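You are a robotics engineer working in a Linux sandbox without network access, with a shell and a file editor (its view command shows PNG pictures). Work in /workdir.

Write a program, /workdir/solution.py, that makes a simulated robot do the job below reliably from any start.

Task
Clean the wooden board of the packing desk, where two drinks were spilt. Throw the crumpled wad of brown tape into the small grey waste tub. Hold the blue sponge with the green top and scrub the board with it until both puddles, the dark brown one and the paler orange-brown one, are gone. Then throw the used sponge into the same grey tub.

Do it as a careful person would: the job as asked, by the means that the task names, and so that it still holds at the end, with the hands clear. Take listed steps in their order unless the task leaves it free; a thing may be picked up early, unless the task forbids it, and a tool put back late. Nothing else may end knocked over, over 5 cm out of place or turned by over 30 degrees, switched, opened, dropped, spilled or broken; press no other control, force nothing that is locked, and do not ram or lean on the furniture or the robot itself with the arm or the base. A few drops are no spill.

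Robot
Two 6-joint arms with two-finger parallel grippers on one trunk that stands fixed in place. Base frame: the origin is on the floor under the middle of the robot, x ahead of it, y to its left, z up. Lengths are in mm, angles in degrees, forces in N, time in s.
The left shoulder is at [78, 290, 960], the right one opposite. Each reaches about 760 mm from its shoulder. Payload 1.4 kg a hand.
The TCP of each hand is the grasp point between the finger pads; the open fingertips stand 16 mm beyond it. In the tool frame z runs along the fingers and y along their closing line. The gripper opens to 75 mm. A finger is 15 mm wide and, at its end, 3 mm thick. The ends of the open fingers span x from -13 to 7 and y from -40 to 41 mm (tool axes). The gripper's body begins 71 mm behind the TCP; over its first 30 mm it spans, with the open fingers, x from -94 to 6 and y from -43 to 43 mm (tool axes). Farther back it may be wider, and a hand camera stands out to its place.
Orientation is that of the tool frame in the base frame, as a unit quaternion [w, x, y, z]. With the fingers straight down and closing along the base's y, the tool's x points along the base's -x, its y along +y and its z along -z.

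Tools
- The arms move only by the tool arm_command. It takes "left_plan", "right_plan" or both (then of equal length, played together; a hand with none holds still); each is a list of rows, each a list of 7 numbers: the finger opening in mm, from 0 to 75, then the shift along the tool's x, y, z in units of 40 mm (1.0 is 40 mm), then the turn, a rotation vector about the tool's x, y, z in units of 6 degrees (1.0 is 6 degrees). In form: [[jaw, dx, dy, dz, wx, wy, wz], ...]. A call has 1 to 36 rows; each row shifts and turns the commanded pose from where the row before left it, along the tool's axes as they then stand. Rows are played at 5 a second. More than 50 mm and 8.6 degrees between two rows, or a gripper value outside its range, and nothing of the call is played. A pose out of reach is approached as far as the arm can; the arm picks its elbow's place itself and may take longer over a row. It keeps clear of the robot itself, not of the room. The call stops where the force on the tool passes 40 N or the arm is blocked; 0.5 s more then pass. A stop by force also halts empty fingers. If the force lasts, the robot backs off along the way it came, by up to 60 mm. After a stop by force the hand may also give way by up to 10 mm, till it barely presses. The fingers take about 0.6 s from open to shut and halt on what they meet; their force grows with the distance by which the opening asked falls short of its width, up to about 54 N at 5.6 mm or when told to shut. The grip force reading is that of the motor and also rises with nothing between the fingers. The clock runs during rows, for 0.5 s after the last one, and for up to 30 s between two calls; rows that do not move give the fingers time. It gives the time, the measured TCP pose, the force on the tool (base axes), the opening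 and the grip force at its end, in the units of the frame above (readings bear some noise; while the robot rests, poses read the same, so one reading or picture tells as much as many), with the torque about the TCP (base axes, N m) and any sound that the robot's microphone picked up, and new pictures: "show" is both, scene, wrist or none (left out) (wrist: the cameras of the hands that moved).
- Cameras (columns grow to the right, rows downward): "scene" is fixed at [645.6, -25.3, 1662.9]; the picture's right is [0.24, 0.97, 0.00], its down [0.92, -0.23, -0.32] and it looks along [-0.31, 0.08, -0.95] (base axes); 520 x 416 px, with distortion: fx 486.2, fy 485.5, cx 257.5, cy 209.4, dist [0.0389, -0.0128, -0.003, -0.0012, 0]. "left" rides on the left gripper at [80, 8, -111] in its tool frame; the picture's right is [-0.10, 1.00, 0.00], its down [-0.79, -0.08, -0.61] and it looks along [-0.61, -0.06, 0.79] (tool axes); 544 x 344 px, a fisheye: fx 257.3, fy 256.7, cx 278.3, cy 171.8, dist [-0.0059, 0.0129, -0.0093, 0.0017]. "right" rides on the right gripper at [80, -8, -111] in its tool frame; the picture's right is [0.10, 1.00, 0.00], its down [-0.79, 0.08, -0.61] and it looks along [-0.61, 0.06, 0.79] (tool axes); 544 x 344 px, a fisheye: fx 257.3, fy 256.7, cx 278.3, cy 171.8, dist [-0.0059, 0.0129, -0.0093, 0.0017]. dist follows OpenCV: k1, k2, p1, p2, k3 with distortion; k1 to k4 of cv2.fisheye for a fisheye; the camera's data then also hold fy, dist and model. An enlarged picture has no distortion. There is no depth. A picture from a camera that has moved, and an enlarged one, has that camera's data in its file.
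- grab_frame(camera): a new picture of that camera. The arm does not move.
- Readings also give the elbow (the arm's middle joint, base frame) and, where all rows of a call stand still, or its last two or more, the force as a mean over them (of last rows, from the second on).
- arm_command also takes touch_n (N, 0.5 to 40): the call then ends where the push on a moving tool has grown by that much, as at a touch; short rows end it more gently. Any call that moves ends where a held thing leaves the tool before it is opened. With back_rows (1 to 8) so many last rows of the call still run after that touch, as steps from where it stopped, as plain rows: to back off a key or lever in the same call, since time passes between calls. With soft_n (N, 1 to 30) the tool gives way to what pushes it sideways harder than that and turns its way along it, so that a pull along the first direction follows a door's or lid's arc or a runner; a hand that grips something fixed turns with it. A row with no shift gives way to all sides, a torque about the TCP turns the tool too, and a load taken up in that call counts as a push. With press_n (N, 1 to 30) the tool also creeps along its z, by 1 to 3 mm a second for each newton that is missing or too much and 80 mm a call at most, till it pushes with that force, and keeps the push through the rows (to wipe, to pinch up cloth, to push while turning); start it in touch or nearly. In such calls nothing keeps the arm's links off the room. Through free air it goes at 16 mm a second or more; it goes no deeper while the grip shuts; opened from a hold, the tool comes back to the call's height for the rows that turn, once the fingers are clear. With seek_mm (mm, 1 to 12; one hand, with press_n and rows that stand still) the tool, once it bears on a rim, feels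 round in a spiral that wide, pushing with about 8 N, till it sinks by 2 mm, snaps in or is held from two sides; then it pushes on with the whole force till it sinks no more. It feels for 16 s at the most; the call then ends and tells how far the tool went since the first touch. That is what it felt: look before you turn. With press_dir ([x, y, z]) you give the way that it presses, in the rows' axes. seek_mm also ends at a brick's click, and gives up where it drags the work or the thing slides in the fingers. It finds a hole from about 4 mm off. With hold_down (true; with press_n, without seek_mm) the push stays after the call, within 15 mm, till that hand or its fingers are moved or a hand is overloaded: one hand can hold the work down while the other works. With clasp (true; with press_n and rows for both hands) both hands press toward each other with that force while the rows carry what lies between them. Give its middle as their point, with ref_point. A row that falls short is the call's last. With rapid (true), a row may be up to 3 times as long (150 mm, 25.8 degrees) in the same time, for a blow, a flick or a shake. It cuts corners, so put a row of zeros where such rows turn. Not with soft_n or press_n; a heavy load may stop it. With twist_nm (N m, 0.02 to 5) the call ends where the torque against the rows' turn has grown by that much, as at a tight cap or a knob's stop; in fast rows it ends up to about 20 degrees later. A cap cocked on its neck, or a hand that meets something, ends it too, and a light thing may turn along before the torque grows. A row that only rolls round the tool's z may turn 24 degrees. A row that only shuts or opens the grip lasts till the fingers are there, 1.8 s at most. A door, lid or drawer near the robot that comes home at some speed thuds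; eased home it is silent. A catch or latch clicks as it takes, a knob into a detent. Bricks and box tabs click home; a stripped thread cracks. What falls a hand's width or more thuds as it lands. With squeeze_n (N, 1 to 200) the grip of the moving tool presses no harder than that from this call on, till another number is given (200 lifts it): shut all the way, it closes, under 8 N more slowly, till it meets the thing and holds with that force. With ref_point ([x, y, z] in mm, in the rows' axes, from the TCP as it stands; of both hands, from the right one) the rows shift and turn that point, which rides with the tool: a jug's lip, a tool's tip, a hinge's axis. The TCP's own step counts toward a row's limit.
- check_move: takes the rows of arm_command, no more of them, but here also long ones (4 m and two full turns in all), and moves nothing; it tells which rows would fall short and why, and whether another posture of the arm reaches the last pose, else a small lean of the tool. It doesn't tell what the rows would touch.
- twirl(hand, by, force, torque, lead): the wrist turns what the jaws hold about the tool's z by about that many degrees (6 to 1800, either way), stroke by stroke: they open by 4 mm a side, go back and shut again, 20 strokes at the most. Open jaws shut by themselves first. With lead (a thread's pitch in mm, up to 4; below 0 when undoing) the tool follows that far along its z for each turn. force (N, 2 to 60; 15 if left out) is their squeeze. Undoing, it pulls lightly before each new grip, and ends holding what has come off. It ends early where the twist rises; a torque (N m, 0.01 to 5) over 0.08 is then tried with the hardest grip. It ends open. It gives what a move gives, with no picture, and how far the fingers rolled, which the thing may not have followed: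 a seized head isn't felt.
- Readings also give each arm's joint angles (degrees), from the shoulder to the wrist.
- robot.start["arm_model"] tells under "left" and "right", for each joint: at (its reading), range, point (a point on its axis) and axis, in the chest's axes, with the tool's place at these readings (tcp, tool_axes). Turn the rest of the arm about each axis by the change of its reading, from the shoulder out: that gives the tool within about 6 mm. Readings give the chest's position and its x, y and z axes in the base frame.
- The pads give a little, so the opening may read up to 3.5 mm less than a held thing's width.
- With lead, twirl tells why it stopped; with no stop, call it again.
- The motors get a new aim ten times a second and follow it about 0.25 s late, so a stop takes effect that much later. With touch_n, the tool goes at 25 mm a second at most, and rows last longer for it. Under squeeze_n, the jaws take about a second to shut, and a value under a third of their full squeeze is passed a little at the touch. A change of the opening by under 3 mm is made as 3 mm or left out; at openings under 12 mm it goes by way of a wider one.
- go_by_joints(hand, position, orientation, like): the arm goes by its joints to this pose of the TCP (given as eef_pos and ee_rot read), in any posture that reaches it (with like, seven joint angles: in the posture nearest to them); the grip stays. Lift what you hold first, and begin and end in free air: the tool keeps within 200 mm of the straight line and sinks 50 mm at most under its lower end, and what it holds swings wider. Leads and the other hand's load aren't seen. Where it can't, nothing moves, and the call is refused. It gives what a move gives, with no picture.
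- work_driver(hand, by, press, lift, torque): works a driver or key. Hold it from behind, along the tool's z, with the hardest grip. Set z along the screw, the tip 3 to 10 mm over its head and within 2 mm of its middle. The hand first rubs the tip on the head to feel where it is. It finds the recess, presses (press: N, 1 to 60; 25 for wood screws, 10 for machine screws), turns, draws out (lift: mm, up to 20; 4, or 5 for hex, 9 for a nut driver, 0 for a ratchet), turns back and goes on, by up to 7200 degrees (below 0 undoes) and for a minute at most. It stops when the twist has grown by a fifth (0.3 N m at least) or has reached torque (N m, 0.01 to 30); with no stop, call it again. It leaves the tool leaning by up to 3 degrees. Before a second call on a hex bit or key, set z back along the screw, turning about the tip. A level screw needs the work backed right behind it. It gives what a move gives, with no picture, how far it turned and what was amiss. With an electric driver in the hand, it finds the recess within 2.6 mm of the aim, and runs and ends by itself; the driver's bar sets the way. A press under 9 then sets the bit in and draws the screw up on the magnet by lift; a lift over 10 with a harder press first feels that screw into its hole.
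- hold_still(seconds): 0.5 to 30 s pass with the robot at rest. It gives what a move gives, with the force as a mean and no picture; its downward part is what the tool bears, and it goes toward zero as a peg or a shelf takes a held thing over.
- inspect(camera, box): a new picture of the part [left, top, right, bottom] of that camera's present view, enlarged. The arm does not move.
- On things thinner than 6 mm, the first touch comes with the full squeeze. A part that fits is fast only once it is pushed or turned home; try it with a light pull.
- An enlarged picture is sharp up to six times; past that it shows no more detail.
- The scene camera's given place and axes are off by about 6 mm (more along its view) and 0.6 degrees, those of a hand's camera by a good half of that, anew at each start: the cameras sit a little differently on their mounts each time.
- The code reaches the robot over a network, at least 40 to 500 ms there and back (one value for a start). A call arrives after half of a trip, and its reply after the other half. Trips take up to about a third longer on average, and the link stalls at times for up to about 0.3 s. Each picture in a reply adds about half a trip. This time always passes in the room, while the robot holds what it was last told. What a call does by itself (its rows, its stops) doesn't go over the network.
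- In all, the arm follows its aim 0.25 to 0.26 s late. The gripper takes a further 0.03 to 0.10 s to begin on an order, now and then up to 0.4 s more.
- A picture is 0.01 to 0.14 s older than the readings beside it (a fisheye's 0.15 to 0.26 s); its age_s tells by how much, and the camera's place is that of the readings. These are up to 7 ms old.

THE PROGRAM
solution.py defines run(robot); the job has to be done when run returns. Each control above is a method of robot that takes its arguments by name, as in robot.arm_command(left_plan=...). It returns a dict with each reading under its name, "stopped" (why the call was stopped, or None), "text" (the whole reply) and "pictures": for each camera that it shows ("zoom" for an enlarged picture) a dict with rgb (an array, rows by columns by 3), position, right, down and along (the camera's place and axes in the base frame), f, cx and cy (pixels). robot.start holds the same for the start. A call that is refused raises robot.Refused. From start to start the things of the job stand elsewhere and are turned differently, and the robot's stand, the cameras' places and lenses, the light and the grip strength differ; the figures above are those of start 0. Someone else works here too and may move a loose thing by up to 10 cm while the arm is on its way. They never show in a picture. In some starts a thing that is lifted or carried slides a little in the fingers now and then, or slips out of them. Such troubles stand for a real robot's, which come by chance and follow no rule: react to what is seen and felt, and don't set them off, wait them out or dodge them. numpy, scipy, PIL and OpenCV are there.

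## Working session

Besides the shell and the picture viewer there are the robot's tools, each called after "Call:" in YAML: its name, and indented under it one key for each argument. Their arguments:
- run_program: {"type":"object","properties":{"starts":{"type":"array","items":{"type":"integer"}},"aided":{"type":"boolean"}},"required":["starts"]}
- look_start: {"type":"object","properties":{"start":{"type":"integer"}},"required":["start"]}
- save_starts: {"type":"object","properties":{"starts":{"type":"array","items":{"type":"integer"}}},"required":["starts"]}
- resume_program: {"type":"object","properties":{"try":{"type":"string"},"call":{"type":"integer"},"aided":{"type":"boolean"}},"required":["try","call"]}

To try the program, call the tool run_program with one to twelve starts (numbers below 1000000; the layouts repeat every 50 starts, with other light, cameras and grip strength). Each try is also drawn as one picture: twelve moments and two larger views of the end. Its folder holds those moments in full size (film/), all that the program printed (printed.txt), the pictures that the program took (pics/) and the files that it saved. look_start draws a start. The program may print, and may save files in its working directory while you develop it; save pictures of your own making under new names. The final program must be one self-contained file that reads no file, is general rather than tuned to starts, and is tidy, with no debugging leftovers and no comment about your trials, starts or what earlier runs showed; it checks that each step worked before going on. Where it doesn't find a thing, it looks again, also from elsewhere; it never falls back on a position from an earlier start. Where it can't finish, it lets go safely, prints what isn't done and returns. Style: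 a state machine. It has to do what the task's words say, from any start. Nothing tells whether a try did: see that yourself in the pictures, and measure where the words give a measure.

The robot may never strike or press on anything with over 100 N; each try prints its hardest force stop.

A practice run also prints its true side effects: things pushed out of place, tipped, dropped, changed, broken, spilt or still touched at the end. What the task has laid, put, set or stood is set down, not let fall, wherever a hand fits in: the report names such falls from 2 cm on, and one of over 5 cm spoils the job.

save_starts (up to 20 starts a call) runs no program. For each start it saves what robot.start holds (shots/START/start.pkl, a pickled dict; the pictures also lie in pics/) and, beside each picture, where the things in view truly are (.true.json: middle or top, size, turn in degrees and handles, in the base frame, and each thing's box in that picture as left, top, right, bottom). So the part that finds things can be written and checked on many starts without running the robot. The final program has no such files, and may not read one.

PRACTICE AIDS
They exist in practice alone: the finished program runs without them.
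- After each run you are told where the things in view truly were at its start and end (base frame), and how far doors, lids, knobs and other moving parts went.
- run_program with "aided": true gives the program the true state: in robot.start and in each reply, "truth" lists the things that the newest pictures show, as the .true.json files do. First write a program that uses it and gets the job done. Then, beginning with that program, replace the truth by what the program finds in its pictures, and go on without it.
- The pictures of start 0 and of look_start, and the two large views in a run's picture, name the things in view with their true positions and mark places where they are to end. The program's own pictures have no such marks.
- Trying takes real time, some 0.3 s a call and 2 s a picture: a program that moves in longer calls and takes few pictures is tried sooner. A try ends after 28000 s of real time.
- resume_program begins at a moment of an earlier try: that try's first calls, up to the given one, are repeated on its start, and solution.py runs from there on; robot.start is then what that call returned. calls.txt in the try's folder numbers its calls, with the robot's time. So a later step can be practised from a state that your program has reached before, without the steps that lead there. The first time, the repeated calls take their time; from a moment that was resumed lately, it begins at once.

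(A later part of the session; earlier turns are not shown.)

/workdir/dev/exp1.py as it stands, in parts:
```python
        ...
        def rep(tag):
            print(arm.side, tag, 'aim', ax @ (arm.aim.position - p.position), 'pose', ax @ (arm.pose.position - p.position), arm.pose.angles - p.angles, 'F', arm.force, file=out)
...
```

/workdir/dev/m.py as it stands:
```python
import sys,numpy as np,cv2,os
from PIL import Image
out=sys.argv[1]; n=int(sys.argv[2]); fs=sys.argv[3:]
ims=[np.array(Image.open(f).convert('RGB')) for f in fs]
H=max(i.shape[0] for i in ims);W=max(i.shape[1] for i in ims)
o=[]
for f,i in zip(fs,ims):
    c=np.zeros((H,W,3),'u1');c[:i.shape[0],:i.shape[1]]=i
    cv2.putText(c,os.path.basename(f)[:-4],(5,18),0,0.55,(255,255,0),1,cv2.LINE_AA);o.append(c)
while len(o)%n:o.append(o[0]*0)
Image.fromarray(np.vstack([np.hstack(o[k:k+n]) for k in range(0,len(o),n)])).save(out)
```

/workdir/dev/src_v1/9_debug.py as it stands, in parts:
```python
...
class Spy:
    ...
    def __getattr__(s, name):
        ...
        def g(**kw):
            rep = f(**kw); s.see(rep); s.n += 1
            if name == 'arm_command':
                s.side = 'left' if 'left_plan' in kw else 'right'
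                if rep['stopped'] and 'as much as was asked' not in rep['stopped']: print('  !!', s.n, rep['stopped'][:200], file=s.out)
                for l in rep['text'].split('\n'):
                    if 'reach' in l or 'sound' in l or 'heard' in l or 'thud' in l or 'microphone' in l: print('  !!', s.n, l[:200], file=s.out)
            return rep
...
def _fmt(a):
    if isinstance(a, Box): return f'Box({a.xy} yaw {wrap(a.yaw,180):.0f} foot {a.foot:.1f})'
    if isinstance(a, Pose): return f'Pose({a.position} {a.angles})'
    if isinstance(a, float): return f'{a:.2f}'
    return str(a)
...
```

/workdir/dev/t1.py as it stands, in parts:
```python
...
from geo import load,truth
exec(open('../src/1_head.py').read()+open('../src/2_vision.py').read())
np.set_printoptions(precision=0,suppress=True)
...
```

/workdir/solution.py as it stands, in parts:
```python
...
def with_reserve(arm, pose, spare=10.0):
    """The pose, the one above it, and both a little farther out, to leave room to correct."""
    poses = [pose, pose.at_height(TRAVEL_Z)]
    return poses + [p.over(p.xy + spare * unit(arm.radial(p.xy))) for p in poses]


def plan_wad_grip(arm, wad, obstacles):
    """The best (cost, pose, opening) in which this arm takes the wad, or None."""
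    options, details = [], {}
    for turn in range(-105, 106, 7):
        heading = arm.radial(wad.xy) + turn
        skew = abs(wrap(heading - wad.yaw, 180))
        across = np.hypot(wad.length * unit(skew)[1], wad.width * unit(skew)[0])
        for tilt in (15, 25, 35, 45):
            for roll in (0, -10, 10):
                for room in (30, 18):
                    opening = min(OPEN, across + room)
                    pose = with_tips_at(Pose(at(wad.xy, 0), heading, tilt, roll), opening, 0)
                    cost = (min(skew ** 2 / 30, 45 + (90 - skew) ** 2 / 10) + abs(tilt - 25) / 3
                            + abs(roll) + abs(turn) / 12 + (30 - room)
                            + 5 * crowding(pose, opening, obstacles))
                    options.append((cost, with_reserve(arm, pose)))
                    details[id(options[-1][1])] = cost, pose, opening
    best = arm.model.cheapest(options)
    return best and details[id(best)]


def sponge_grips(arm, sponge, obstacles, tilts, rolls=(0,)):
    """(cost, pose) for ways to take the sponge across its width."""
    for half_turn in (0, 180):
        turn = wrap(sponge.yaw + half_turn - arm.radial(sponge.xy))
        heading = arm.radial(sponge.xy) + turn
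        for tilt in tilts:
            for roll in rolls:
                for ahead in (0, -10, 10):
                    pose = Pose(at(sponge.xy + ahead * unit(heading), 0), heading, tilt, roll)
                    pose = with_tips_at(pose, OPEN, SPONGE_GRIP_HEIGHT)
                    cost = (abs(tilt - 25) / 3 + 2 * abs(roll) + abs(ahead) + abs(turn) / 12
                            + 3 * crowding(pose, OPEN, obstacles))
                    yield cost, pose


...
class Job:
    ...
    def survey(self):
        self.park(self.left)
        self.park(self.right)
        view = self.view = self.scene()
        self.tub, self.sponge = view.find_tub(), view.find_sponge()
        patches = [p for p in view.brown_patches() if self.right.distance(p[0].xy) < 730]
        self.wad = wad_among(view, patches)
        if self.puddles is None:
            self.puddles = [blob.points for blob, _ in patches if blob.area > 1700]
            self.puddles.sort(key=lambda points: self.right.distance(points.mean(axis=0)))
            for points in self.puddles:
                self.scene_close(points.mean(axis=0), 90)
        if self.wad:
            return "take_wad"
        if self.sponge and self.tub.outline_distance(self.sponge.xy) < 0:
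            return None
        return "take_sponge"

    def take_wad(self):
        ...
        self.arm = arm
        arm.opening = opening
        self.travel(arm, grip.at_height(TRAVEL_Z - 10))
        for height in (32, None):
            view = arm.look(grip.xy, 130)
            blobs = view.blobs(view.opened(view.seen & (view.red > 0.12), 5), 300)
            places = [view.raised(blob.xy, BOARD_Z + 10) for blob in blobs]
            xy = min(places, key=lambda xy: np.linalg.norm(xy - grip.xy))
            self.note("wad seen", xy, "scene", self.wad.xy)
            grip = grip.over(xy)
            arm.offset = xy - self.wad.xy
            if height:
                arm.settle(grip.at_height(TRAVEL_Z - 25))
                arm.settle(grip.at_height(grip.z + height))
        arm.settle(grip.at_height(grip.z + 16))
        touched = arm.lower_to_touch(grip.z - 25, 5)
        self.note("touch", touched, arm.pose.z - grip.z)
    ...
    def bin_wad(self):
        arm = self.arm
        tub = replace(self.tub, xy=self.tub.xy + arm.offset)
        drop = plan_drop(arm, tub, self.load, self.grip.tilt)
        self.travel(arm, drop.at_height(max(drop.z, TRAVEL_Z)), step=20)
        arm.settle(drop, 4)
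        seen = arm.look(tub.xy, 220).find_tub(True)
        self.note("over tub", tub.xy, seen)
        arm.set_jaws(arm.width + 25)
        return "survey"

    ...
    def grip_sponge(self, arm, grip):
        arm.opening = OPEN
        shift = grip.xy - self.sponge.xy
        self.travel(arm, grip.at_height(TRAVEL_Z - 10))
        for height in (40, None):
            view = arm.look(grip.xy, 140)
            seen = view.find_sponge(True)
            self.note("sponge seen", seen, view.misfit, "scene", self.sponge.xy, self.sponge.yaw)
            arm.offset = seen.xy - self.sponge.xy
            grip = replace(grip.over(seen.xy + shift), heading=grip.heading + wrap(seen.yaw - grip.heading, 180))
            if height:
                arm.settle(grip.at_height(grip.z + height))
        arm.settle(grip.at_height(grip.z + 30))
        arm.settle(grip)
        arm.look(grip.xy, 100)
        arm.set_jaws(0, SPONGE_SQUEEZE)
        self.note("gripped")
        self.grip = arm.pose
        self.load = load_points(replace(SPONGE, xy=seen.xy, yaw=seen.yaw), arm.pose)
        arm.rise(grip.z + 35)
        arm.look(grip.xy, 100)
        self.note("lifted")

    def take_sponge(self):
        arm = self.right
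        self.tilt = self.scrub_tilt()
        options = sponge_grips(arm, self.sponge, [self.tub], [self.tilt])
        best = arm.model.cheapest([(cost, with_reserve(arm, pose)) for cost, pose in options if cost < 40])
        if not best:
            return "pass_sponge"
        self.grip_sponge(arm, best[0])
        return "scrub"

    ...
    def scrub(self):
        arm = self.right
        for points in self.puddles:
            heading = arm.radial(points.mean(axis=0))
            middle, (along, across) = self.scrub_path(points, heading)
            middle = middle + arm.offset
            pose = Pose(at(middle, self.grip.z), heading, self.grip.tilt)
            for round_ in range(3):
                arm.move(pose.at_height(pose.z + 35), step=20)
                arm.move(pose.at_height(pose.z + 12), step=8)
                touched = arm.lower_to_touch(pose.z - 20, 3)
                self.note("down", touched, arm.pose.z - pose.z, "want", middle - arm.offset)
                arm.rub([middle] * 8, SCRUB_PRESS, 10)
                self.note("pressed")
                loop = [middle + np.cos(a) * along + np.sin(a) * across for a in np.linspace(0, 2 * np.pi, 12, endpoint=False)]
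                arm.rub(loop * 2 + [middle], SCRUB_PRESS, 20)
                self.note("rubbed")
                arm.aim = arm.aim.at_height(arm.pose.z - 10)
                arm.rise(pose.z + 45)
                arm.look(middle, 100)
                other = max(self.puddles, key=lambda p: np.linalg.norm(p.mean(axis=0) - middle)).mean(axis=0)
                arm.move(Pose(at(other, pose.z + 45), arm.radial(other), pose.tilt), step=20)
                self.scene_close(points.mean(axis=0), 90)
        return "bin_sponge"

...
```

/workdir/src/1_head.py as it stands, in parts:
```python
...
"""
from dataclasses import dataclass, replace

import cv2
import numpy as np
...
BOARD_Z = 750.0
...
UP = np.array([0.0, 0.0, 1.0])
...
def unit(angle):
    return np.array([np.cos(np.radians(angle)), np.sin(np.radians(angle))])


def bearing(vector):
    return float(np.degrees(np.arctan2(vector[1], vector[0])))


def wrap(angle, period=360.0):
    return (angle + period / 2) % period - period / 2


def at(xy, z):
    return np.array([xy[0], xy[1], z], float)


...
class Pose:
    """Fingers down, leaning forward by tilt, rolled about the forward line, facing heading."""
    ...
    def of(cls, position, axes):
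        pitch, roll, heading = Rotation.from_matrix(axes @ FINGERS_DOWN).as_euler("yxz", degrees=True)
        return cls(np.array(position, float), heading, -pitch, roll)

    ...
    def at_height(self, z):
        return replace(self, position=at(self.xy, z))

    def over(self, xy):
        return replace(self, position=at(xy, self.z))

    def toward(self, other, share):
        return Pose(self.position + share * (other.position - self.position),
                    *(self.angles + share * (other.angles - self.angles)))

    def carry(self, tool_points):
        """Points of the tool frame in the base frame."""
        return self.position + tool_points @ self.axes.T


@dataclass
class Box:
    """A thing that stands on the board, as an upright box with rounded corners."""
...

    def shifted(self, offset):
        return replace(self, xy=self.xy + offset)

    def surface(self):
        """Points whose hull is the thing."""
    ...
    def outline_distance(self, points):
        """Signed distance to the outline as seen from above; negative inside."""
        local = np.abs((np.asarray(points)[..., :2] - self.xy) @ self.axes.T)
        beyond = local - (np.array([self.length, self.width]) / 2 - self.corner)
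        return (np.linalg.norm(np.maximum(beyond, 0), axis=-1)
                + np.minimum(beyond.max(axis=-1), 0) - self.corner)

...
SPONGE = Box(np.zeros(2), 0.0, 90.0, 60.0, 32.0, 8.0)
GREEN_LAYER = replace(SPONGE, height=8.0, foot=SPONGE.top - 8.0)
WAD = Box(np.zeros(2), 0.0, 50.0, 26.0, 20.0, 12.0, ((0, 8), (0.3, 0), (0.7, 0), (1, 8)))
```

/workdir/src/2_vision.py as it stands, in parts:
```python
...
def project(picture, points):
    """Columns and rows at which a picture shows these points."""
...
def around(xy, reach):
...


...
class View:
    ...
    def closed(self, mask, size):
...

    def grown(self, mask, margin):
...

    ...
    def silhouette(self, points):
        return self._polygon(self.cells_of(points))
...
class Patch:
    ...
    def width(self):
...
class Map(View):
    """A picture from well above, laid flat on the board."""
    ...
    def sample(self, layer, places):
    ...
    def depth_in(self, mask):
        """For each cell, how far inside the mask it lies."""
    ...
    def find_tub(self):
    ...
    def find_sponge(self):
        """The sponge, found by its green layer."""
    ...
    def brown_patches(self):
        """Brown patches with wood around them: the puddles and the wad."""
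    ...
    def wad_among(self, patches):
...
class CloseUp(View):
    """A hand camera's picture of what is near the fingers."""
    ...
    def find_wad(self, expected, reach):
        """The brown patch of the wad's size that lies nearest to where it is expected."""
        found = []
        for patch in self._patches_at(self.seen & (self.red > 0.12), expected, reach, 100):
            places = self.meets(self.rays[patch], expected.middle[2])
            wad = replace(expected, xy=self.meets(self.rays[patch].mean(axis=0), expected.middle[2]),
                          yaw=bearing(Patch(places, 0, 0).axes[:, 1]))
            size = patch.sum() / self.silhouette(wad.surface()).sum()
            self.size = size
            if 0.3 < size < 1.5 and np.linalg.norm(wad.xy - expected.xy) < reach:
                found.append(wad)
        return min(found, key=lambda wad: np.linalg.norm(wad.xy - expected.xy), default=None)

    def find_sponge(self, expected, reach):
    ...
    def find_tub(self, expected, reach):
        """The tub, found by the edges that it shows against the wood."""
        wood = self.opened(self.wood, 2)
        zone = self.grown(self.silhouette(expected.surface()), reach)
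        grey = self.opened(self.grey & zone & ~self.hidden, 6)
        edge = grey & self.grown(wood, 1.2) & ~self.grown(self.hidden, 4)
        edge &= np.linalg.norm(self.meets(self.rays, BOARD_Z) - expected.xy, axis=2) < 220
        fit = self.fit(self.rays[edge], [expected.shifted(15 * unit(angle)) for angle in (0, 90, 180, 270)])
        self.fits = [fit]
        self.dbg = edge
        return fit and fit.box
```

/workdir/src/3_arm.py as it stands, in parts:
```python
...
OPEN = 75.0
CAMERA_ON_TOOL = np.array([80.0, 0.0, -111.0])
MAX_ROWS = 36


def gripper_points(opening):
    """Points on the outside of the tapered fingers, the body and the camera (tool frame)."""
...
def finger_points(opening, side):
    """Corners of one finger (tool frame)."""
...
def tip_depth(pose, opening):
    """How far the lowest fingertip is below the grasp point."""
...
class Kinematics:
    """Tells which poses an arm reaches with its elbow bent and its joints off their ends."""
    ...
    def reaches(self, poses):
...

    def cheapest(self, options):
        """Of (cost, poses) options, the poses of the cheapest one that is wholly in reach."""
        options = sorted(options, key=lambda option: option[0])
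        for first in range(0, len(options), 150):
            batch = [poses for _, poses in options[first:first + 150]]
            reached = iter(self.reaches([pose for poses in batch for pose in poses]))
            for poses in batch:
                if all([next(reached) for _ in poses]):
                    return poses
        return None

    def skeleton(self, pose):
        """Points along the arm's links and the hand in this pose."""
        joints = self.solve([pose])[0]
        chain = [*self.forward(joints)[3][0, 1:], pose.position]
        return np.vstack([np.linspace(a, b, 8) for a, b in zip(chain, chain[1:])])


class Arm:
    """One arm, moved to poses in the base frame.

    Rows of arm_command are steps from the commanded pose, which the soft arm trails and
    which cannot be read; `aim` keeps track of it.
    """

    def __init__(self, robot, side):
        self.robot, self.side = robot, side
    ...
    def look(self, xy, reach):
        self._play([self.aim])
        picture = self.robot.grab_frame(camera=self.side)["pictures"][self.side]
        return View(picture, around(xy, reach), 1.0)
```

View /workdir/view/a.png

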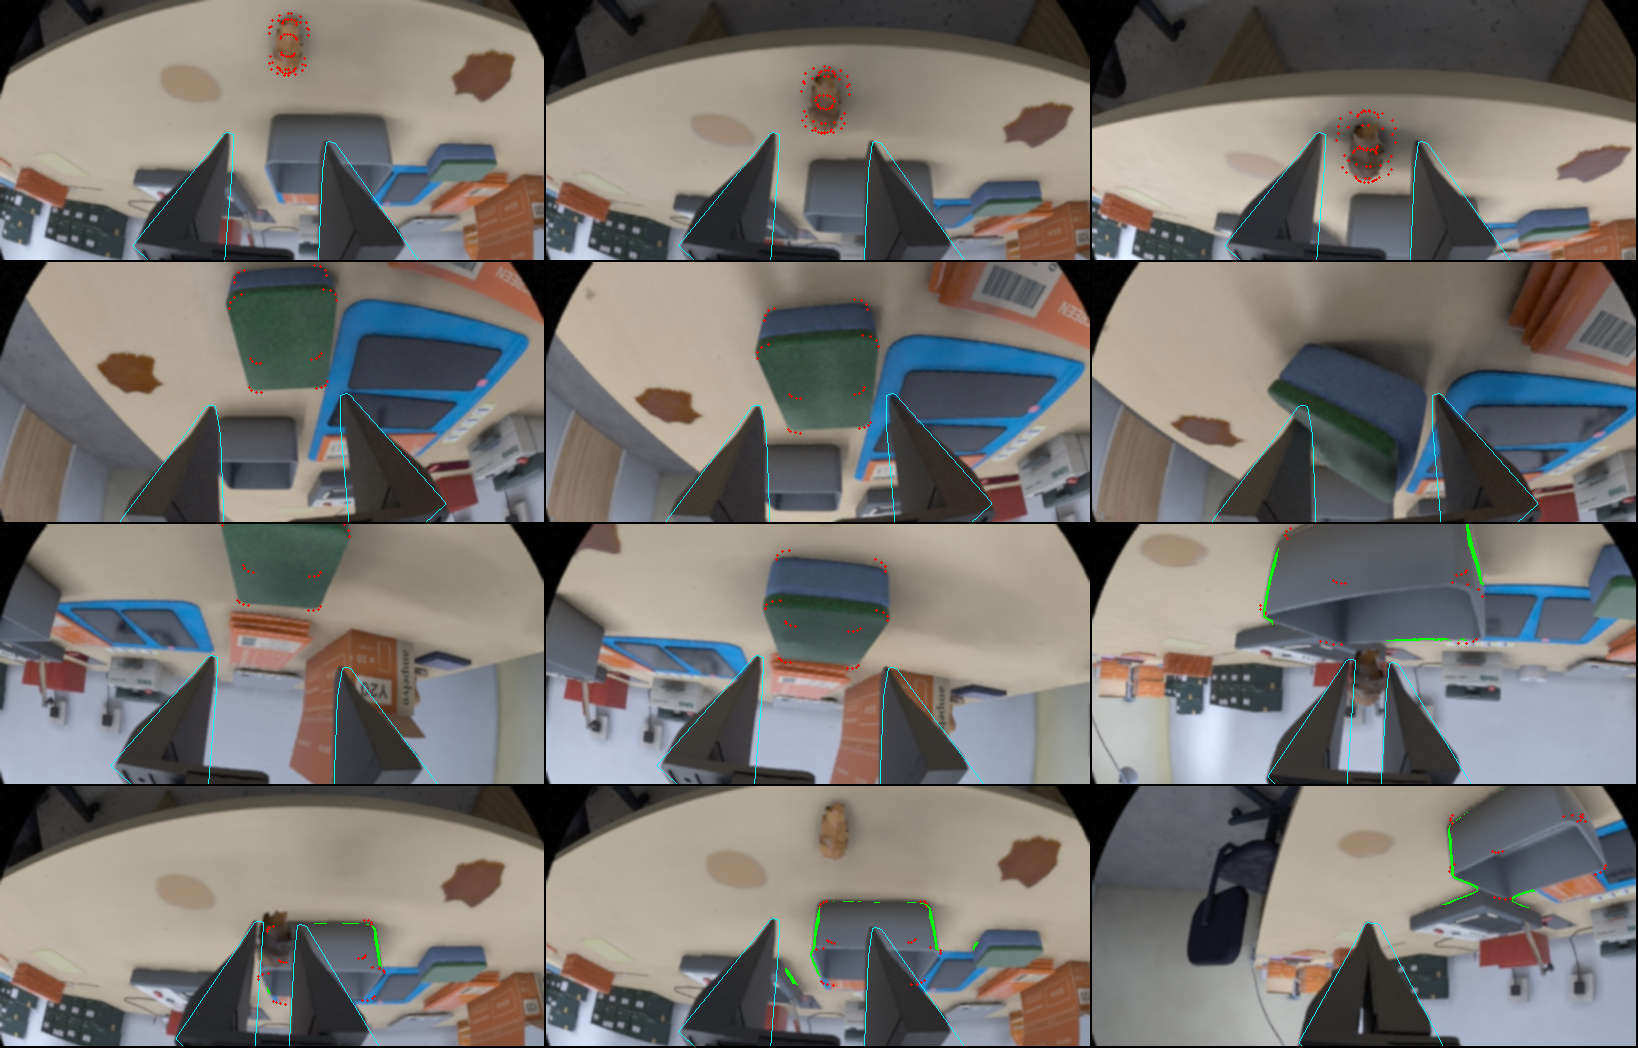

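```bash
cd /workdir; python3 - <<'EOF'
s=open('src/1_head.py').read()
s=s.replace('''    def shifted(self, offset):
        return replace(self, xy=self.xy + offset)
''','''    def shifted(self, offset):
        return replace(self, xy=self.xy + offset[:2], foot=self.foot + offset[2])
''')
s=s.replace('50.0, 26.0, 20.0, 12.0, ((0, 8), (0.3, 0), (0.7, 0), (1, 8))','50.0, 26.0, 20.0, 12.0, ((0, 10), (0.5, 0), (1, 10))')
s=s.replace('''    def toward(self''','''    def shifted(self, offset):
        return replace(self, position=self.position + offset)

    def toward(self''')
s=s.replace('''        return self.position + tool_points @ self.axes.T
''','''        return self.position + tool_points @ self.axes.T

    def in_tool(self, points):
        return (points - self.position) @ self.axes
''')
open('src/1_head.py','w').write(s)
s=open('src/2_vision.py').read()
s=s.replace("expected.shifted(15 * unit(angle))","expected.shifted(at(15 * unit(angle), 0))").replace("0.3 < size < 1.5","0.3 < size < 1.8")
open('src/2_vision.py','w').write(s)
s=open('src/3_arm.py').read()
a=s.index('class Arm:')
s=s[:a]+'''class CameraMount:
    """Learns how far a hand camera sits off its given place, from the open fingers' edges."""
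    FINGER_EDGE = np.array([(-35, 0, -25), (-10, 0, 9), (6.5, 0, 14.5), (7, 2, 14.5),
                            (7, 6.5, -10), (7, 18, -40)])

    def __init__(self):
        steps = np.meshgrid(np.arange(-8, 8.1, 0.5), np.arange(-8, 8.1, 1), np.arange(-6, 6.1, 2))
        self.shifts = np.column_stack([step.ravel() for step in steps])    # right, down, along
        self.votes = -0.001 * (self.shifts ** 2).sum(axis=1)

    @staticmethod
    def _axes(picture):
        return np.array([picture["right"], picture["down"], picture["along"]])

    def learn(self, picture, pose, opening):
        light = cv2.GaussianBlur(np.log(picture["rgb"].sum(axis=2).astype("f4") + 30), (0, 0), 0.8)
        edge = np.vstack([np.linspace(a, b, 8, endpoint=False)
                          for a, b in zip(self.FINGER_EDGE, self.FINGER_EDGE[1:])])
        for side in (-1, 1):
            points = pose.carry((edge + [0, opening / 2, 0]) * [1, side, 1])
            cells = np.dstack(project(picture, points - (self.shifts @ self._axes(picture))[:, None]))
            outward = side * np.gradient(cells, axis=1)[..., ::-1] * [1, -1]
            outward *= 1.5 / np.linalg.norm(outward, axis=2, keepdims=True)
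            outside, inside = (cv2.remap(light, (cells + way * outward).astype("f4"), None, cv2.INTER_LINEAR)
                               for way in (1, -1))
            self.votes += np.clip(outside - inside, -0.1, 0.5).mean(axis=1)

    def corrected(self, picture):
        shift = self.shifts[np.argmax(self.votes)] @ self._axes(picture)
        return dict(picture, position=np.asarray(picture["position"]) + shift)


class Setback(Exception):
    """A step did not work out; the job goes back to looking at the desk."""


class Arm:
    """One arm, moved to poses in the base frame.

    Rows of arm_command are steps from the commanded pose, which the soft arm trails and
    which cannot be read; `aim` keeps track of it.
    """

    def __init__(self, robot, side):
        self.robot, self.side = robot, side
        self.model = Kinematics(robot.start, side)
        self._read(robot.start)
        self.aim = self.pose
        self.opening = OPEN
        self.load = None              # points round what the hand holds, in the tool frame
        self.offset = np.zeros(3)     # from the scene camera's places to this arm's readings
        self.mount = CameraMount()
        self.mount.learn(robot.start["pictures"][side], self.pose, self.width)

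    def _read(self, reply):
        w, x, y, z = reply[f"{self.side}_ee_rot"]
        self.pose = Pose.of(reply[f"{self.side}_eef_pos"], Rotation.from_quat([x, y, z, w]).as_matrix())
        self.width = reply[f"{self.side}_grip_width"]
        self.force = np.array(reply[f"{self.side}_force"])
        self.reply = reply

    def radial(self, xy):
        return bearing(xy - self.model.base)

    def distance(self, xy):
        return float(np.linalg.norm(xy - self.model.base))

    def _play(self, path, **options):
        """Play one row for each pose of the path."""
        for first in range(0, len(path), MAX_ROWS):
            rows = []
            for pose in path[first:first + MAX_ROWS]:
                axes = self.aim.axes
                turn = Rotation.from_matrix(axes.T @ pose.axes).as_rotvec(degrees=True)
                shift = axes.T @ (pose.position - self.aim.position)
                rows.append([float(value) for value in (self.opening, *shift / 40, *turn / 6)])
                self.aim = pose
            self._read(self.robot.arm_command(**{f"{self.side}_plan": rows}, **options))
            if self.reply["stopped"]:
                self.aim = self.pose
                raise Setback(f"the {self.side} arm stopped: {self.reply['stopped']}")
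            if self.load is not None and self.width < EMPTY_WIDTH:
                raise Setback(f"the {self.side} hand is empty")

    def _path(self, poses, step):
        path, last = [], self.aim
        for pose in poses:
            rows = max(np.linalg.norm(pose.position - last.position) / step,
                       np.abs(pose.angles - last.angles).sum() / 6, 1)
            rows = int(np.ceil(rows))
            path += [last.toward(pose, (row + 1) / rows) for row in range(rows)]
            last = pose
        return path

    def _aim_near_pose(self):
        """At rest the arm is never far from its aim, which corrects `aim` where rows fell short."""
        lag = np.array([7, 7, 12])
        self.aim = Pose(self.pose.position + np.clip(self.aim.position - self.pose.position, -lag, lag),
                        *(self.pose.angles + np.clip(self.aim.angles - self.pose.angles, -1.5, 1.5)))

    def move(self, *poses, step=30):
        self._play(self._path(poses, step))
        self._aim_near_pose()

    def approach(self, pose, step=12):
        """Go to a pose nearby, making up for the lag that the last reading showed."""
        lag = self.pose.position - self.aim.position
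        self.move(pose.shifted(-lag * [0.6, 0.6, 1]), step=step)

    def centre_on(self, xy, tolerance=1.5):
        """Nudge the hand along its closing line until it is over this place."""
        across = at(unit(self.aim.heading + 90), 0)
        for _ in range(4):
            miss = (xy - self.pose.xy) @ across[:2]
            if abs(miss) < tolerance:
                return
            self.move(self.aim.shifted(0.8 * miss * across))

    def sink_to(self, z, step=8):
        for _ in range(3):
            if self.pose.z - z < 1.5:
                return
            self.move(self.aim.shifted((z - self.pose.z) * UP), step=step)

    def rise_to(self, z, step=15):
        if self.pose.z < z - 3:
            self.move(self.aim.at_height(z + 7), step=step)

    def press(self, places, newtons, step=20):
        """Bear down on the board while sliding through these places; a place repeated is a pause."""
        path = self._path([self.aim.over(xy) for xy in places], step)
        self._play(path, press_n=newtons, press_dir=(self.aim.axes.T @ -UP).tolist())
        self.aim = self.aim.at_height(self.pose.z - 10)
        self._aim_near_pose()

    def touch_down(self, newtons):
        """Creep down until the hand or its load bears on something."""
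        self.press([self.aim.xy] * 16, newtons)

    def set_jaws(self, opening, squeeze=200):
        self.opening, self.load = opening, None
        self._play([self.aim] * 2, squeeze_n=squeeze)

    def picture(self):
        self._play([self.aim], show="wrist")
        picture = self.reply["pictures"][self.side]
        if self.opening > 40 and self.width > 40:
            self.mount.learn(picture, self.pose, self.width)
        return self.mount.corrected(picture)

    def look(self):
        picture = self.picture()
        parts = [finger_points(self.width, side) for side in (-1, 1)]
        parts += [] if self.load is None else [self.load]
        return CloseUp(picture, [self.pose.carry(part) for part in parts])
'''
s=s.replace('MAX_ROWS = 36\n','MAX_ROWS = 36\nEMPTY_WIDTH = 6.0\n')
open('src/3_arm.py','w').write(s)
EOF
cat > src/4_plan.py <<'EOF'


# ---------------------------------------------------------------------------- planning

TRAVEL_Z = 865.0            # at this height the hand and its load pass over the tub
TUB_WALL = 4.0
SPONGE_GRIP_HEIGHT = 10.0   # of the fingertips above the sponge's underside
SPONGE_GRIP_BACK = 6.0      # leaning fingers bear on the sponge ahead of the grasp point


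def shortfall(value, wanted):
    return max(0.0, wanted - value)


def with_tips_at(pose, opening, z):
    return pose.at_height(z + tip_depth(pose, opening))


def crowding(points, obstacles, wanted=12.0):
    """By how much these points come nearer to the obstacles than is wanted."""
    return sum(shortfall(box.distance(points).min(), wanted) for box in obstacles)


def with_reserve(arm, pose, spare=10.0):
    """The pose, the one above it, and both a little farther out, to leave room to correct."""
    poses = [pose, pose.at_height(TRAVEL_Z)]
    return poses + [p.over(p.xy + spare * unit(arm.radial(p.xy))) for p in poses]


def plan_wad_grip(arm, wad, obstacles):
    """The best (cost, pose, opening) in which this arm takes the wad, or None."""
    options = []
    for turn in range(-105, 106, 7):
        heading = arm.radial(wad.xy) + turn
        skew = abs(wrap(heading - wad.yaw, 180))
        across = np.hypot(wad.length * unit(skew)[1], wad.width * unit(skew)[0])
        for tilt, roll, room in product((15, 25, 35, 45), (0, -10, 10), (30, 18)):
            opening = min(OPEN, across + room)
            pose = with_tips_at(Pose(wad.middle, heading, tilt, roll), opening, wad.foot)
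            cost = (min(skew ** 2 / 30, 45 + (90 - skew) ** 2 / 10) + abs(tilt - 25) / 3
                    + abs(roll) + abs(turn) / 12 + (30 - room)
                    + 5 * crowding(pose.carry(gripper_points(opening)), obstacles))
            options.append((cost, with_reserve(arm, pose), (cost, pose, opening)))
    return arm.model.cheapest(options)


def sponge_grip(sponge, heading, tilt, roll=0.0, back=SPONGE_GRIP_BACK):
    pose = Pose(at(sponge.xy - back * unit(heading), 0), heading, tilt, roll)
    return with_tips_at(pose, OPEN, sponge.foot + SPONGE_GRIP_HEIGHT)


def sponge_grips(arm, sponge, obstacles, tilts, rolls=(0,)):
    """(cost, pose) for ways to take the sponge across its width."""
    for half_turn, tilt, roll, back in product((0, 180), tilts, rolls, (0, 10, -10)):
        turn = wrap(sponge.yaw + half_turn - arm.radial(sponge.xy))
        pose = sponge_grip(sponge, arm.radial(sponge.xy) + turn, tilt, roll, SPONGE_GRIP_BACK + back)
        yield (abs(tilt - 25) / 3 + 2 * abs(roll) + abs(back) + abs(turn) / 12
               + 3 * crowding(pose.carry(gripper_points(OPEN)), obstacles)), pose


def plan_handover(giver, taker, view, sponge, tub, tilt):
    """Poses in which the giver takes the sponge and sets it down to suit the taker, or None."""
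    free = view.wood & (np.abs(view.brown) < 0.1) | view.grown(view.silhouette(sponge.surface()), 12)
    room = view.depth_in(view.closed(free, 4))
    options = []
    for xy in view.xy[::8, ::8][room[::8, ::8] > 45]:
        if taker.distance(xy) < 620 and giver.distance(xy) < 520:
            for turn in (0, -15, -30):
                spot = replace(sponge, xy=xy, yaw=taker.radial(xy) + turn)
                grip = sponge_grip(spot, spot.yaw, tilt)
                cost = (3 * shortfall(view.sample(room, spot.surface()).min(), 35) + abs(turn) / 5
                        + np.linalg.norm(xy - sponge.xy) / 20
                        + 3 * crowding(grip.carry(gripper_points(OPEN)), [tub], 20))
                options.append((cost, with_reserve(taker, grip, 30), spot))
    spot = taker.model.cheapest(options)
    if not spot:
        return None
    options = []
    for cost, grip in sponge_grips(giver, sponge, [tub], (12, 18, 25, 32, 40), (0, -6, 6, -12, 12)):
        back = (sponge.xy - grip.xy) @ unit(grip.heading)
        for heading in (spot.yaw, spot.yaw - 180):
            put = sponge_grip(spot, heading, grip.tilt, grip.roll, back)
            extra = (abs(heading - grip.heading) / 20 + abs(heading - giver.radial(spot.xy)) / 8
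                     + 3 * crowding(put.carry(gripper_points(OPEN)), [tub]))
            options.append((cost + extra, with_reserve(giver, grip) + [put, put.shifted(40 * UP)], (grip, put)))
    return giver.model.cheapest(options)


def plan_drop(arm, tub, tilt):
    """The pose from which the arm's load falls most freely into the tub, or None."""
    mouth = replace(tub, length=tub.length - 2 * TUB_WALL, width=tub.width - 2 * TUB_WALL)
    hand = np.vstack([arm.load, gripper_points(OPEN)[:16]])
    radial = arm.radial(tub.xy)
    options = []
    for turn, more_tilt, roll in product(range(-100, 101, 5), range(0, 41, 8), range(0, 49, 12)):
        if tilt + more_tilt > 62:
            continue
        pose = Pose(np.zeros(3), radial + turn, tilt + more_tilt, -np.sign(turn) * roll)
        height = tub.top + 12 - pose.carry(hand)[:, 2].min()
        points = pose.carry(arm.load)[:, :2]
        for short in (0, 7, 14):
            xy = tub.xy - short * unit(radial) - points.mean(axis=0)
            margin = -mouth.outline_distance(points + xy).max()
            cost = -min(margin, 20) + roll / 8 + more_tilt / 8 + short / 4 + abs(turn) / 40
            drop = replace(pose, position=at(xy, height))
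            options.append((cost, [drop], drop))
    return arm.model.cheapest(options)


def scrub_loop(puddle, sponge, heading):
    """Places for the sponge's middle on a loop that takes it over all of a puddle and a margin."""
    axes = np.array([unit(heading), unit(heading + 90)])
    local = puddle @ axes.T
    low, high = local.min(axis=0), local.max(axis=0)
    half = np.maximum((high - low - [sponge.length, sponge.width]) / 2 + 30, 16)
    circle = np.array([unit(angle) for angle in range(0, 360, 30)])
    return ((low + high) / 2 + half * circle) @ axes


def plan_scrub(arm, puddle, sponge, grip, tub):
    """A loop of poses that scrubs the puddle with the sponge as taken by this grip, or None.

    Each pose is drawn toward the puddle's middle as far as reach and the tub demand.
    """
    load = grip.in_tool(sponge.surface())
    hand = np.vstack([load, gripper_points(sponge.width / 2)])
    best = None
    for turn in (0, -15, 15, -30, 30, -50, 50):
        heading = arm.radial(puddle.mean(axis=0)) + turn
        places = scrub_loop(puddle, sponge, heading)
        pose = Pose(at((0, 0), grip.z), heading, grip.tilt)
        places = places - pose.carry(load)[:, :2].mean(axis=0)
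        middle = places.mean(axis=0)
        shares = np.linspace(1, -0.5, 10)
        poses = [pose.over(middle + share * (xy - middle)) for xy in places for share in shares]
        fine = arm.model.reaches(poses) & [not crowding(p.carry(hand), [tub], 6) for p in poses]
        fine = fine.reshape(len(places), -1)
        loop = [poses[k * len(shares) + row.argmax()] for k, row in enumerate(fine) if row.any()]
        if len(loop) > 3:
            covers = [replace(sponge, xy=p.carry(load)[:, :2].mean(axis=0), yaw=heading).outline_distance(puddle) < -8
                      for p in loop]
            dwell = np.mean(covers, axis=0)
            cost = 50 * np.mean(dwell < 0.1) - np.percentile(dwell, 2) + abs(turn) / 200
            if best is None or cost < best[0]:
                best = cost, loop
    return best and best[1]


def scrubbing_tilt(arm, puddles):
    """The least lean of the hand with which the arm gets the sponge round all the puddles."""
    for tilt in range(30, 47, 4):
        poses = []
        for puddle in puddles:
            heading = arm.radial(puddle.mean(axis=0))
            poses += [sponge_grip(replace(SPONGE, xy=xy + 10 * unit(heading)), heading, tilt)
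                      for xy in scrub_loop(puddle, SPONGE, heading)]
        if arm.model.reaches(poses).all():
            break
    return tilt
EOF
python3 - <<'EOF'
s=open('/workdir/src/3_arm.py').read()
a=s.index('    def cheapest(');b=s.index('    def skeleton(')
s=s[:a]+'''    def cheapest(self, options):
        """Of (cost, poses, plan) options, the cheapest plan whose poses are all in reach."""
        options = sorted(options, key=lambda option: option[0])
        for first in range(0, len(options), 150):
            batch = options[first:first + 150]
            reached = iter(self.reaches([pose for _, poses, _ in batch for pose in poses]))
            for _, poses, plan in batch:
                if all([next(reached) for _ in poses]):
                    return plan
        return None

'''+s[b:]
open('/workdir/src/3_arm.py','w').write(s)
s=open('/workdir/src/1_head.py').read()
s=s.replace("from dataclasses import dataclass, replace\n","from dataclasses import dataclass, replace\nfrom itertools import product\n")
open('/workdir/src/1_head.py','w').write(s)
EOF
cat > src/5_job.py <<'EOF'


# ----------------------------------------------------------------------------- the job

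PARKED = {"left": Pose(np.array([300.0, 390.0, 1030.0]), 20, 18),
          "right": Pose(np.array([270.0, -440.0, 1000.0]), -30, 12)}
# The left hand passes here so that it stays high until it is clear of the cartons.
LEFT_GATE = Pose(np.array([300.0, 160.0, 1020.0]), -25, 18)
WAD_SQUEEZE = 15
SPONGE_SQUEEZE = 15
SCRUB_PRESS = 5
CARRY_HEIGHT = 30.0


class Job:
    def __init__(self, robot):
        self.robot = robot
        self.left, self.right = Arm(robot, "left"), Arm(robot, "right")
        self.arm = None
        self.wad_binned = False
        self.puddles = None

    def scene(self):
        return Map(self.robot.grab_frame(camera="scene")["pictures"]["scene"])

    def scene_close(self, xy, reach):
        x0, x1, y0, y1 = around(xy, reach)
        corners = [(x, y, BOARD_Z) for x in (x0, x1) for y in (y0, y1)]
        picture = self.robot.start["pictures"]["scene"]
        u, v = project(picture, corners)
        rows, columns = picture["rgb"].shape[:2]
        box = [max(0, int(u.min())), max(0, int(v.min())),
               min(columns, int(u.max()) + 1), min(rows, int(v.max()) + 1)]
        return Map(self.robot.inspect(camera="scene", box=box)["pictures"]["zoom"], around(xy, reach), 1.0)

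    def park(self, arm):
        home = PARKED[arm.side]
        if arm.opening == 0:
            arm.set_jaws(45)
        if np.linalg.norm(arm.pose.position - home.position) > 25:
            arm.rise_to(TRAVEL_Z)
            arm.move(*([LEFT_GATE, home] if arm is self.left else [home]), step=45)

    def travel(self, arm, pose, step=35):
        arm.rise_to(TRAVEL_Z + arm.offset[2])
        gate = [LEFT_GATE] if arm is self.left and arm.pose.z > 1000 else []
        arm.move(*gate, pose.at_height(TRAVEL_Z + arm.offset[2]), step=step)

    def carry(self, arm, pose):
        """Take the load to above this pose, low over the board unless the tub is in the way."""
        above = pose.shifted(CARRY_HEIGHT * UP)
        hand = np.vstack([arm.load, gripper_points(arm.width)])
        start = arm.aim.at_height(above.z)
        swept = np.vstack([start.toward(above, share).carry(hand) for share in np.linspace(0, 1, 30)])
        if crowding(swept, [self.tub.shifted(arm.offset)], 15):
            self.travel(arm, pose, step=20)
        else:
            arm.rise_to(above.z)
        arm.move(above, step=18)

    def view_from_above(self, arm, grip):
        """Go to where the hand camera sees the place of this grip, and look."""
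        back = 0.6 * (TRAVEL_Z - grip.z) * np.tan(np.radians(grip.tilt))
        self.travel(arm, grip.over(grip.xy - back * unit(grip.heading)))
        return arm.look()

    def survey(self):
        self.park(self.left)
        self.park(self.right)
        view = self.view = self.scene()
        self.tub, self.sponge = view.find_tub(), view.find_sponge()
        patches = [p for p in view.brown_patches() if self.right.distance(p.xy) < 730]
        self.wad = view.wad_among(patches)
        self.note("survey", self.tub, self.sponge, self.wad)
        if self.puddles is None:
            self.puddles = [p.points for p in patches if p.area > 1700]
            self.puddles.sort(key=lambda points: self.right.distance(points.mean(axis=0)))
            for points in self.puddles:
                self.scene_close(points.mean(axis=0), 90)
        if self.wad:
            return "take_wad"
        if self.sponge and self.tub.outline_distance(self.sponge.xy) < 0:
            return None
        return "take_sponge"

    def take_wad(self):
        plans = [(plan_wad_grip(arm, self.wad, [self.tub, self.sponge]), arm) for arm in (self.right, self.left)]
        (_, grip, opening), arm = min(((plan, arm) for plan, arm in plans if plan),
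                                      key=lambda option: option[0][0] + 8 * (option[1] is self.left))
        self.arm = arm
        arm.opening = opening
        height = grip.z - self.wad.foot
        wad = self.view_from_above(arm, grip.shifted(arm.offset)).find_wad(self.wad.shifted(arm.offset), 45)
        self.note("wad seen", wad)
        if not wad or abs(wrap(wad.yaw - self.wad.yaw, 180)) > 25:
            raise Setback("the wad is not where it was")
        arm.move(grip.over(wad.xy).at_height(arm.aim.z), grip.over(wad.xy).at_height(wad.foot + height + 40), step=15)
        for _ in range(3):
            wad = arm.look().find_wad(wad, 25)
            self.note("wad seen", wad)
            if not wad:
                raise Setback("the wad is not where it was")
            arm.approach(grip.over(wad.xy).at_height(wad.foot + height + 32))
            arm.centre_on(wad.xy)
            arm.touch_down(3)
            wad = arm.look().find_wad(replace(wad, foot=arm.pose.z - height), 25)
            self.note("wad at touch", wad)
            if not wad:
                raise Setback("the wad is not between the fingers")
            ahead, aside = np.abs([unit(grip.heading), unit(grip.heading + 90)] @ (wad.xy - arm.pose.xy))
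            if ahead < 11 and aside < 9:
                break
            arm.rise_to(arm.pose.z + 32)
        arm.offset = wad.middle - self.wad.middle
        arm.move(arm.aim.at_height(arm.pose.z + 4))
        arm.set_jaws(0, WAD_SQUEEZE)
        self.note("gripped")
        arm.load = arm.pose.in_tool(replace(wad, xy=arm.pose.xy, yaw=grip.heading).surface())
        self.grip = arm.pose
        return "bin_wad"

    def throw(self, arm):
        tub = self.tub.shifted(arm.offset)
        drop = plan_drop(arm, tub, self.grip.tilt)
        self.note("drop", drop)
        self.travel(arm, drop, step=20)
        arm.approach(drop)
        view = arm.look()
        seen = view.find_tub(tub, 25)
        self.note("over tub", tub, seen, view.fits[0] and view.fits[0].misfit)
        self.scene_close(self.tub.xy, 100)
        arm.set_jaws(OPEN)

    def bin_wad(self):
        self.throw(self.arm)
        return "survey"

    def grip_sponge(self, arm, grip):
        arm.opening = OPEN
        back = (self.sponge.xy - grip.xy) @ unit(grip.heading)

        def grip_for(sponge):
            if not sponge:
                raise Setback("the sponge is not where it was")
            return sponge_grip(sponge, grip.heading + wrap(sponge.yaw - grip.heading, 180), grip.tilt, grip.roll, back)

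        view = self.view_from_above(arm, grip.shifted(arm.offset))
        sponge = view.find_sponge(self.sponge.shifted(arm.offset), 45)
        self.note("sponge seen", view.fits)
        grip = grip_for(sponge)
        arm.move(grip.at_height(arm.aim.z), grip.shifted(32 * UP), step=15)
        view = arm.look()
        sponge = view.find_sponge(sponge, 20)
        self.note("sponge seen", view.fits)
        grip = grip_for(sponge)
        arm.approach(grip.shifted(29 * UP))
        arm.centre_on(grip.xy)
        self.note("centred", grip)
        arm.look()
        arm.sink_to(grip.z)
        view = arm.look()
        view.find_sponge(sponge, 20)
        self.note("down", view.fits)
        arm.offset = sponge.middle - self.sponge.middle
        arm.set_jaws(0, SPONGE_SQUEEZE)
        self.note("gripped")
        self.grip, self.held = arm.pose, sponge
        arm.load = arm.pose.in_tool(sponge.surface())

    def take_sponge(self):
        arm = self.right
        self.tilt = scrubbing_tilt(arm, self.puddles)
        options = sponge_grips(arm, self.sponge, [self.tub], [self.tilt])
        grip = arm.model.cheapest([(cost, with_reserve(arm, pose), pose) for cost, pose in options if cost < 40])
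        if not grip:
            return "pass_sponge"
        self.grip_sponge(arm, grip)
        return "scrub"

    def pass_sponge(self):
        arm = self.left
        grip, put = plan_handover(arm, self.right, self.view, self.sponge, self.tub, self.tilt)
        self.note("stage", put)
        self.grip_sponge(arm, grip)
        self.carry(arm, put.shifted(arm.offset))
        arm.touch_down(3)
        self.note("put")
        arm.look()
        arm.set_jaws(OPEN)
        return "survey"

    def scrub(self):
        arm = self.right
        for puddle in self.puddles:
            loop = plan_scrub(arm, puddle + arm.offset[:2], self.held, self.grip, self.tub.shifted(arm.offset))
            middle = loop[0].over(np.mean([p.xy for p in loop], axis=0))
            self.carry(arm, middle)
            arm.look()
            arm.touch_down(SCRUB_PRESS)
            view = self.scene_close(puddle.mean(axis=0), 90)
            self.note("down", puddle.mean(axis=0), len(loop), np.ptp([p.xy for p in loop], axis=0))
            arm.look()
            for round_ in range(2):
                arm.press([p.xy for p in loop] * 3 + [middle.xy], SCRUB_PRESS)
                self.note("rubbed")
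            arm.rise_to(arm.pose.z + 30)
            arm.look()
            if puddle is self.puddles[1]:
                self.scene_close(self.puddles[0].mean(axis=0), 90)
        return "bin_sponge"

    def bin_sponge(self):
        self.throw(self.right)
        self.park(self.right)
        self.scene_close(self.tub.xy, 100)
        for points in self.puddles:
            self.scene_close(points.mean(axis=0), 90)
        self.note("end")
        return None

    def note(self, *args):
        pass

    def run(self):
        state = "survey"
        for _ in range(14):
            self.note("STATE", state)
            try:
                state = getattr(self, state)()
            except Setback as setback:
                self.note("SETBACK", setback)
                state = "survey"
            if state is None:
                break


def run(robot):
    Job(robot).run()
EOF
python3 - <<'EOF'
s=open('/workdir/src/9_debug.py').read()
s=s.replace("    if isinstance(a, float)","    if isinstance(a, list): return '<'+' '.join(map(_fmt,a))+'>'\n    if isinstance(a, Fit): return f'{_fmt(a.box)} m{a.misfit:.2f} l{a.lean:.1f}'\n    if isinstance(a, float)")
s=s.replace(" and 'as much as was asked' not in rep['stopped']","")
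open('/workdir/src/9_debug.py','w').write(s)
EOF
sh dev/build.sh; cat dev/t1.py | head -40
```

```text
import sys,time
from geo import load,truth
exec(open('../src/1_head.py').read()+open('../src/2_vision.py').read())
np.set_printoptions(precision=0,suppress=True)
for i in range(40):
    t0=time.time()
    s=load(i);T=truth(i);v=View(s['pictures']['scene'])
    tub=v.find_tub();m1=v.misfit;sp=v.find_sponge();m2=v.misfit
    o=f'{i} '
    if tub: o+=f"tub {tub.xy-T['desk waste tub']['centre'][:2]} {wrap(tub.yaw-T['desk waste tub']['yaw']-90,180):.0f}"
    o+=f' ({m1:.1f})'
    if sp: o+=f" sp {sp.xy-T['sponge']['centre'][:2]}"
    o+=f' ({m2:.1f})'
    for b,st in v.brown_patches():
        d=v.raised(b.xy,760)-T['tape wad']['centre'][:2]
        o+=f" | {'W'+str(d) if np.linalg.norm(d)<30 else 'r%d'%np.linalg.norm(b.xy-[60,-300])} {b.length:.0f}x{b.width:.0f} {st:.2f}"
    print(o,f'{time.time()-t0:.1f}s')
```

Call:
run_program:
  starts: [4]
  aided: true

```text
start 4: the program crashed; ended at 83 s after 43 calls; force stops 0; side effects: sponge is still touched; picture: runs/009_start4/film.png
truly, at the start (base frame, mm): tape wad middle [581.0, -93.0, 760.0], turned -143.0 degrees; desk waste tub middle [658.0, 36.0, 780.0], turned 45.0 degrees; sponge middle [535.0, 200.0, 766.0]; near dust flap of the y-series carton middle [383.0, 419.0, 867.0], turned to 142.0 degrees (shut 0.0, open 150.0); y-series carton tuck flap middle [507.0, 452.0, 957.0], turned to 18.0 degrees (shut 4.0, open 90.0); y-series carton lid middle [508.0, 451.0, 904.0], turned to 100.0 degrees (shut 0.0, open 175.0)
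truly, at the end (base frame, mm): tape wad middle [666.0, 40.0, 764.0], turned -145.0 degrees; desk waste tub middle [658.0, 36.0, 780.0], turned 45.0 degrees; sponge middle [315.0, 380.0, 990.0]; near dust flap of the y-series carton middle [383.0, 419.0, 867.0], turned to 142.0 degrees (shut 0.0, open 150.0); y-series carton tuck flap middle [507.0, 452.0, 957.0], turned to 18.0 degrees (shut 4.0, open 90.0); y-series carton lid middle [508.0, 451.0, 904.0], turned to 100.0 degrees (shut 0.0, open 175.0); tuck-top y-series carton middle [466.0, 495.0, 801.0], turned -47.0 degrees; ink pad middle [318.0, 559.0, 756.0], turned -45.0 degrees; far dust flap of the y-series carton middle [548.0, 573.0, 867.0], turned to 142.0 degrees (shut 0.0, open 150.0); rubber stamp middle [382.0, 622.0, 789.0], turned -45.0 degrees; lot k pouch middle [563.0, 385.0, 772.0]; lot k pouch middle [562.0, 384.0, 763.0]; lot k pouch middle [561.0, 382.0, 754.0]
truly, parts that move: near dust flap of the y-series carton turns from 0 (shut) to 150 (open) degrees: 142 at the start, 142 to 142 on the way, 142 at the end; y-series carton tuck flap turns from 4 (shut) to 90 (open) degrees: 18 at the start, 18 to 18 on the way, 18 at the end; y-series carton lid turns from 0 (shut) to 175 (open) degrees: 100 at the start, 100 to 100 on the way, 100 at the end; far dust flap of the y-series carton turns from 0 (shut) to 150 (open) degrees: 142 at the start, 142 to 142 on the way, 142 at the end; contact bar turns from 0 (shut) to 110 (open) degrees: 110 at the start, 110 to 110 on the way, 110 at the end
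Traceback (most recent call last):
  File "solution.py", line 1192, in run
    Job(Spy(robot)).run()
    ~~~~~~~~~~~~~~~~~~~^^
  File "solution.py", line 1145, in run
    state = getattr(self, state)()
  File "solution.py", line 1090, in take_sponge
    grip = arm.model.cheapest([(cost, with_reserve(arm, pose), pose) for cost, pose in options if cost < 40])
                                                                                       ^^^^^^^
  File "solution.py", line 812, in sponge_grips
    turn = wrap(sponge.yaw + half_turn - arm.radial(sponge.xy))
                ^^^^^^^^^^
AttributeError: 'NoneType' object has no attribute 'yaw'
```

```bash
cd /workdir; cat runs/009_start4/log.txt | cut -c1-330;  P=runs/009_start4/pics; ls $P | grep png | tr '\n' ' '; python3 dev/m.py view/a.png 3 $(ls $P/*_left.png | tail -n +2)
```

```text
#0 t0 STATE survey 
#3 t6 survey Box([655.5  32.4] yaw -45 foot 750.0) Box([532.3 196.9] yaw -41 foot 750.0) Box([581.6 -95. ] yaw 37 foot 750.0) |r [ 263.8 -438.7  998.4] [-30.2  11.4  -0.3] w75.0 F[-4.6  5.3 -4.1]
#5 t6 STATE take_wad 
#7 t13 wad seen Box([ 569.8 -101.1] yaw 39 foot 750.0) |r [ 560.3 -112.3  869.8] [34.8 25.2 -0.3] w56.0 F[-4.4 -1.6 -0.5] T:wad[581. -93. 760.]
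#9 t16 wad seen Box([ 571.6 -101.6] yaw 39 foot 750.0) |r [ 572.9 -102.7  815.8] [35.3 25.6 -0.4] w56.0 F[ 0.6 -1.5  1.8] T:wad[581. -93. 760.]
#12 t22 wad at touch Box([576.  -98.6] yaw 39 foot 744.4) |r [ 572.3 -102.3  761.9] [35.3 25.6 -0.4] w56.0 F[0.  0.  4.3] T:wad[581. -93. 760.]
#14 t27 gripped |r [ 571.3 -101.2  762. ] [35.3 25.6 -0.1] w22.4 F[4.  1.3 0.3] T:wad[581. -93. 760.]
#14 t27 STATE bin_wad 
#14 t27 drop Pose([647.2  27.3 838.6] [29.1 49.6  0. ]) |r [ 571.3 -101.2  762. ] [35.3 25.6 -0.1] w22.4 F[4.  1.3 0.3] T:wad[581. -93. 760.]
#18 t34 over tub Box([649.9  28.8] yaw -45 foot 744.4) Box([654.8  30.7] yaw -43 foot 742.7) 0.89 |r [648.9  27.1 843.9] [29.2 49.9  0.1] w22.2 F[-2.3 -1.4  1. ] T:wad[657.  34. 851.] T:tub[658.  36. 780.]
#20 t36 STATE survey 
#23 t42 survey Box([655.6  32.5] yaw -45 foot 750.0) Box([532.2 196.8] yaw -41 foot 750.0) None |r [ 267.8 -441.8 1000.5] [-30.1  12.   -0.1] w75.0 F[ 0.6 -0.2  0.8]
#23 t42 STATE take_sponge 
#23 t42 STATE pass_sponge 
#23 t42 stage Pose([448.2 167.4 777.5] [50.3 25.   0. ]) |r [ 267.8 -441.8 1000.5] [-30.1  12.   -0.1] w75.0 F[ 0.6 -0.2  0.8]
#25 t48 sponge seen <Box([533.7 206.4] yaw -41 foot 776.8) m0.25 l2.8> |l [508.  216.4 867.4] [-40.8  24.8   0.1] w75.0 F[-2.5  0.7 -1.1] T:sponge[535. 200. 766.]
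#27 t51 sponge seen <Box([532.6 203.6] yaw -40 foot 778.0) m0.28 l3.7> |l [530.9 211.1 816.9] [-40.6  25.4   0.3] w75.0 F[ 0.3 -0.9  1.6] T:sponge[535. 200. 766.]
#30 t54 centred Pose([528.  207.5 781.5] [-40.3  25.    0. ]) |l [528.1 205.5 809.3] [-40.6  25.5   0.1] w75.0 F[0.8 0.9 1.8] T:sponge[535. 200. 766.]
#34 t58 down <Box([532.5 199.9] yaw -41 foot 775.7) m0.31 l2.8> |l [528.8 204.5 782.3] [-40.7  25.7   0.2] w75.0 F[0.9 0.6 1.5] T:sponge[535. 200. 766.]
#35 t63 gripped |l [530.  203.6 782.2] [-40.1  26.1   0.4] w29.1 F[-0.1  0.   3.2] T:sponge[537. 200. 767.]
#38 t72 put |l [452.1 172.6 786.7] [50.  24.9 -0.8] w26.2 F[-1.   0.6  5. ] T:sponge[458. 183. 768.]
#40 t75 STATE survey 
#43 t82 survey Box([655.5  32.5] yaw -45 foot 750.0) None None |l [ 302.2  390.  1026.7] [19.9 18.1  0.2] w74.9 F[-1.8 -2.2 -3.7] T:sponge[314. 381. 991.]
#43 t82 STATE take_sponge 
000_left.png 000_right.png 000_scene.png 004_scene.png 005_zoom.png 006_zoom.png 009_right.png 011_right.png 015_right.png 023_right.png 024_zoom.png 030_scene.png 033_left.png 035_left.png 040_left.png 044_left.png 051_left.png 057_scene.png 
```

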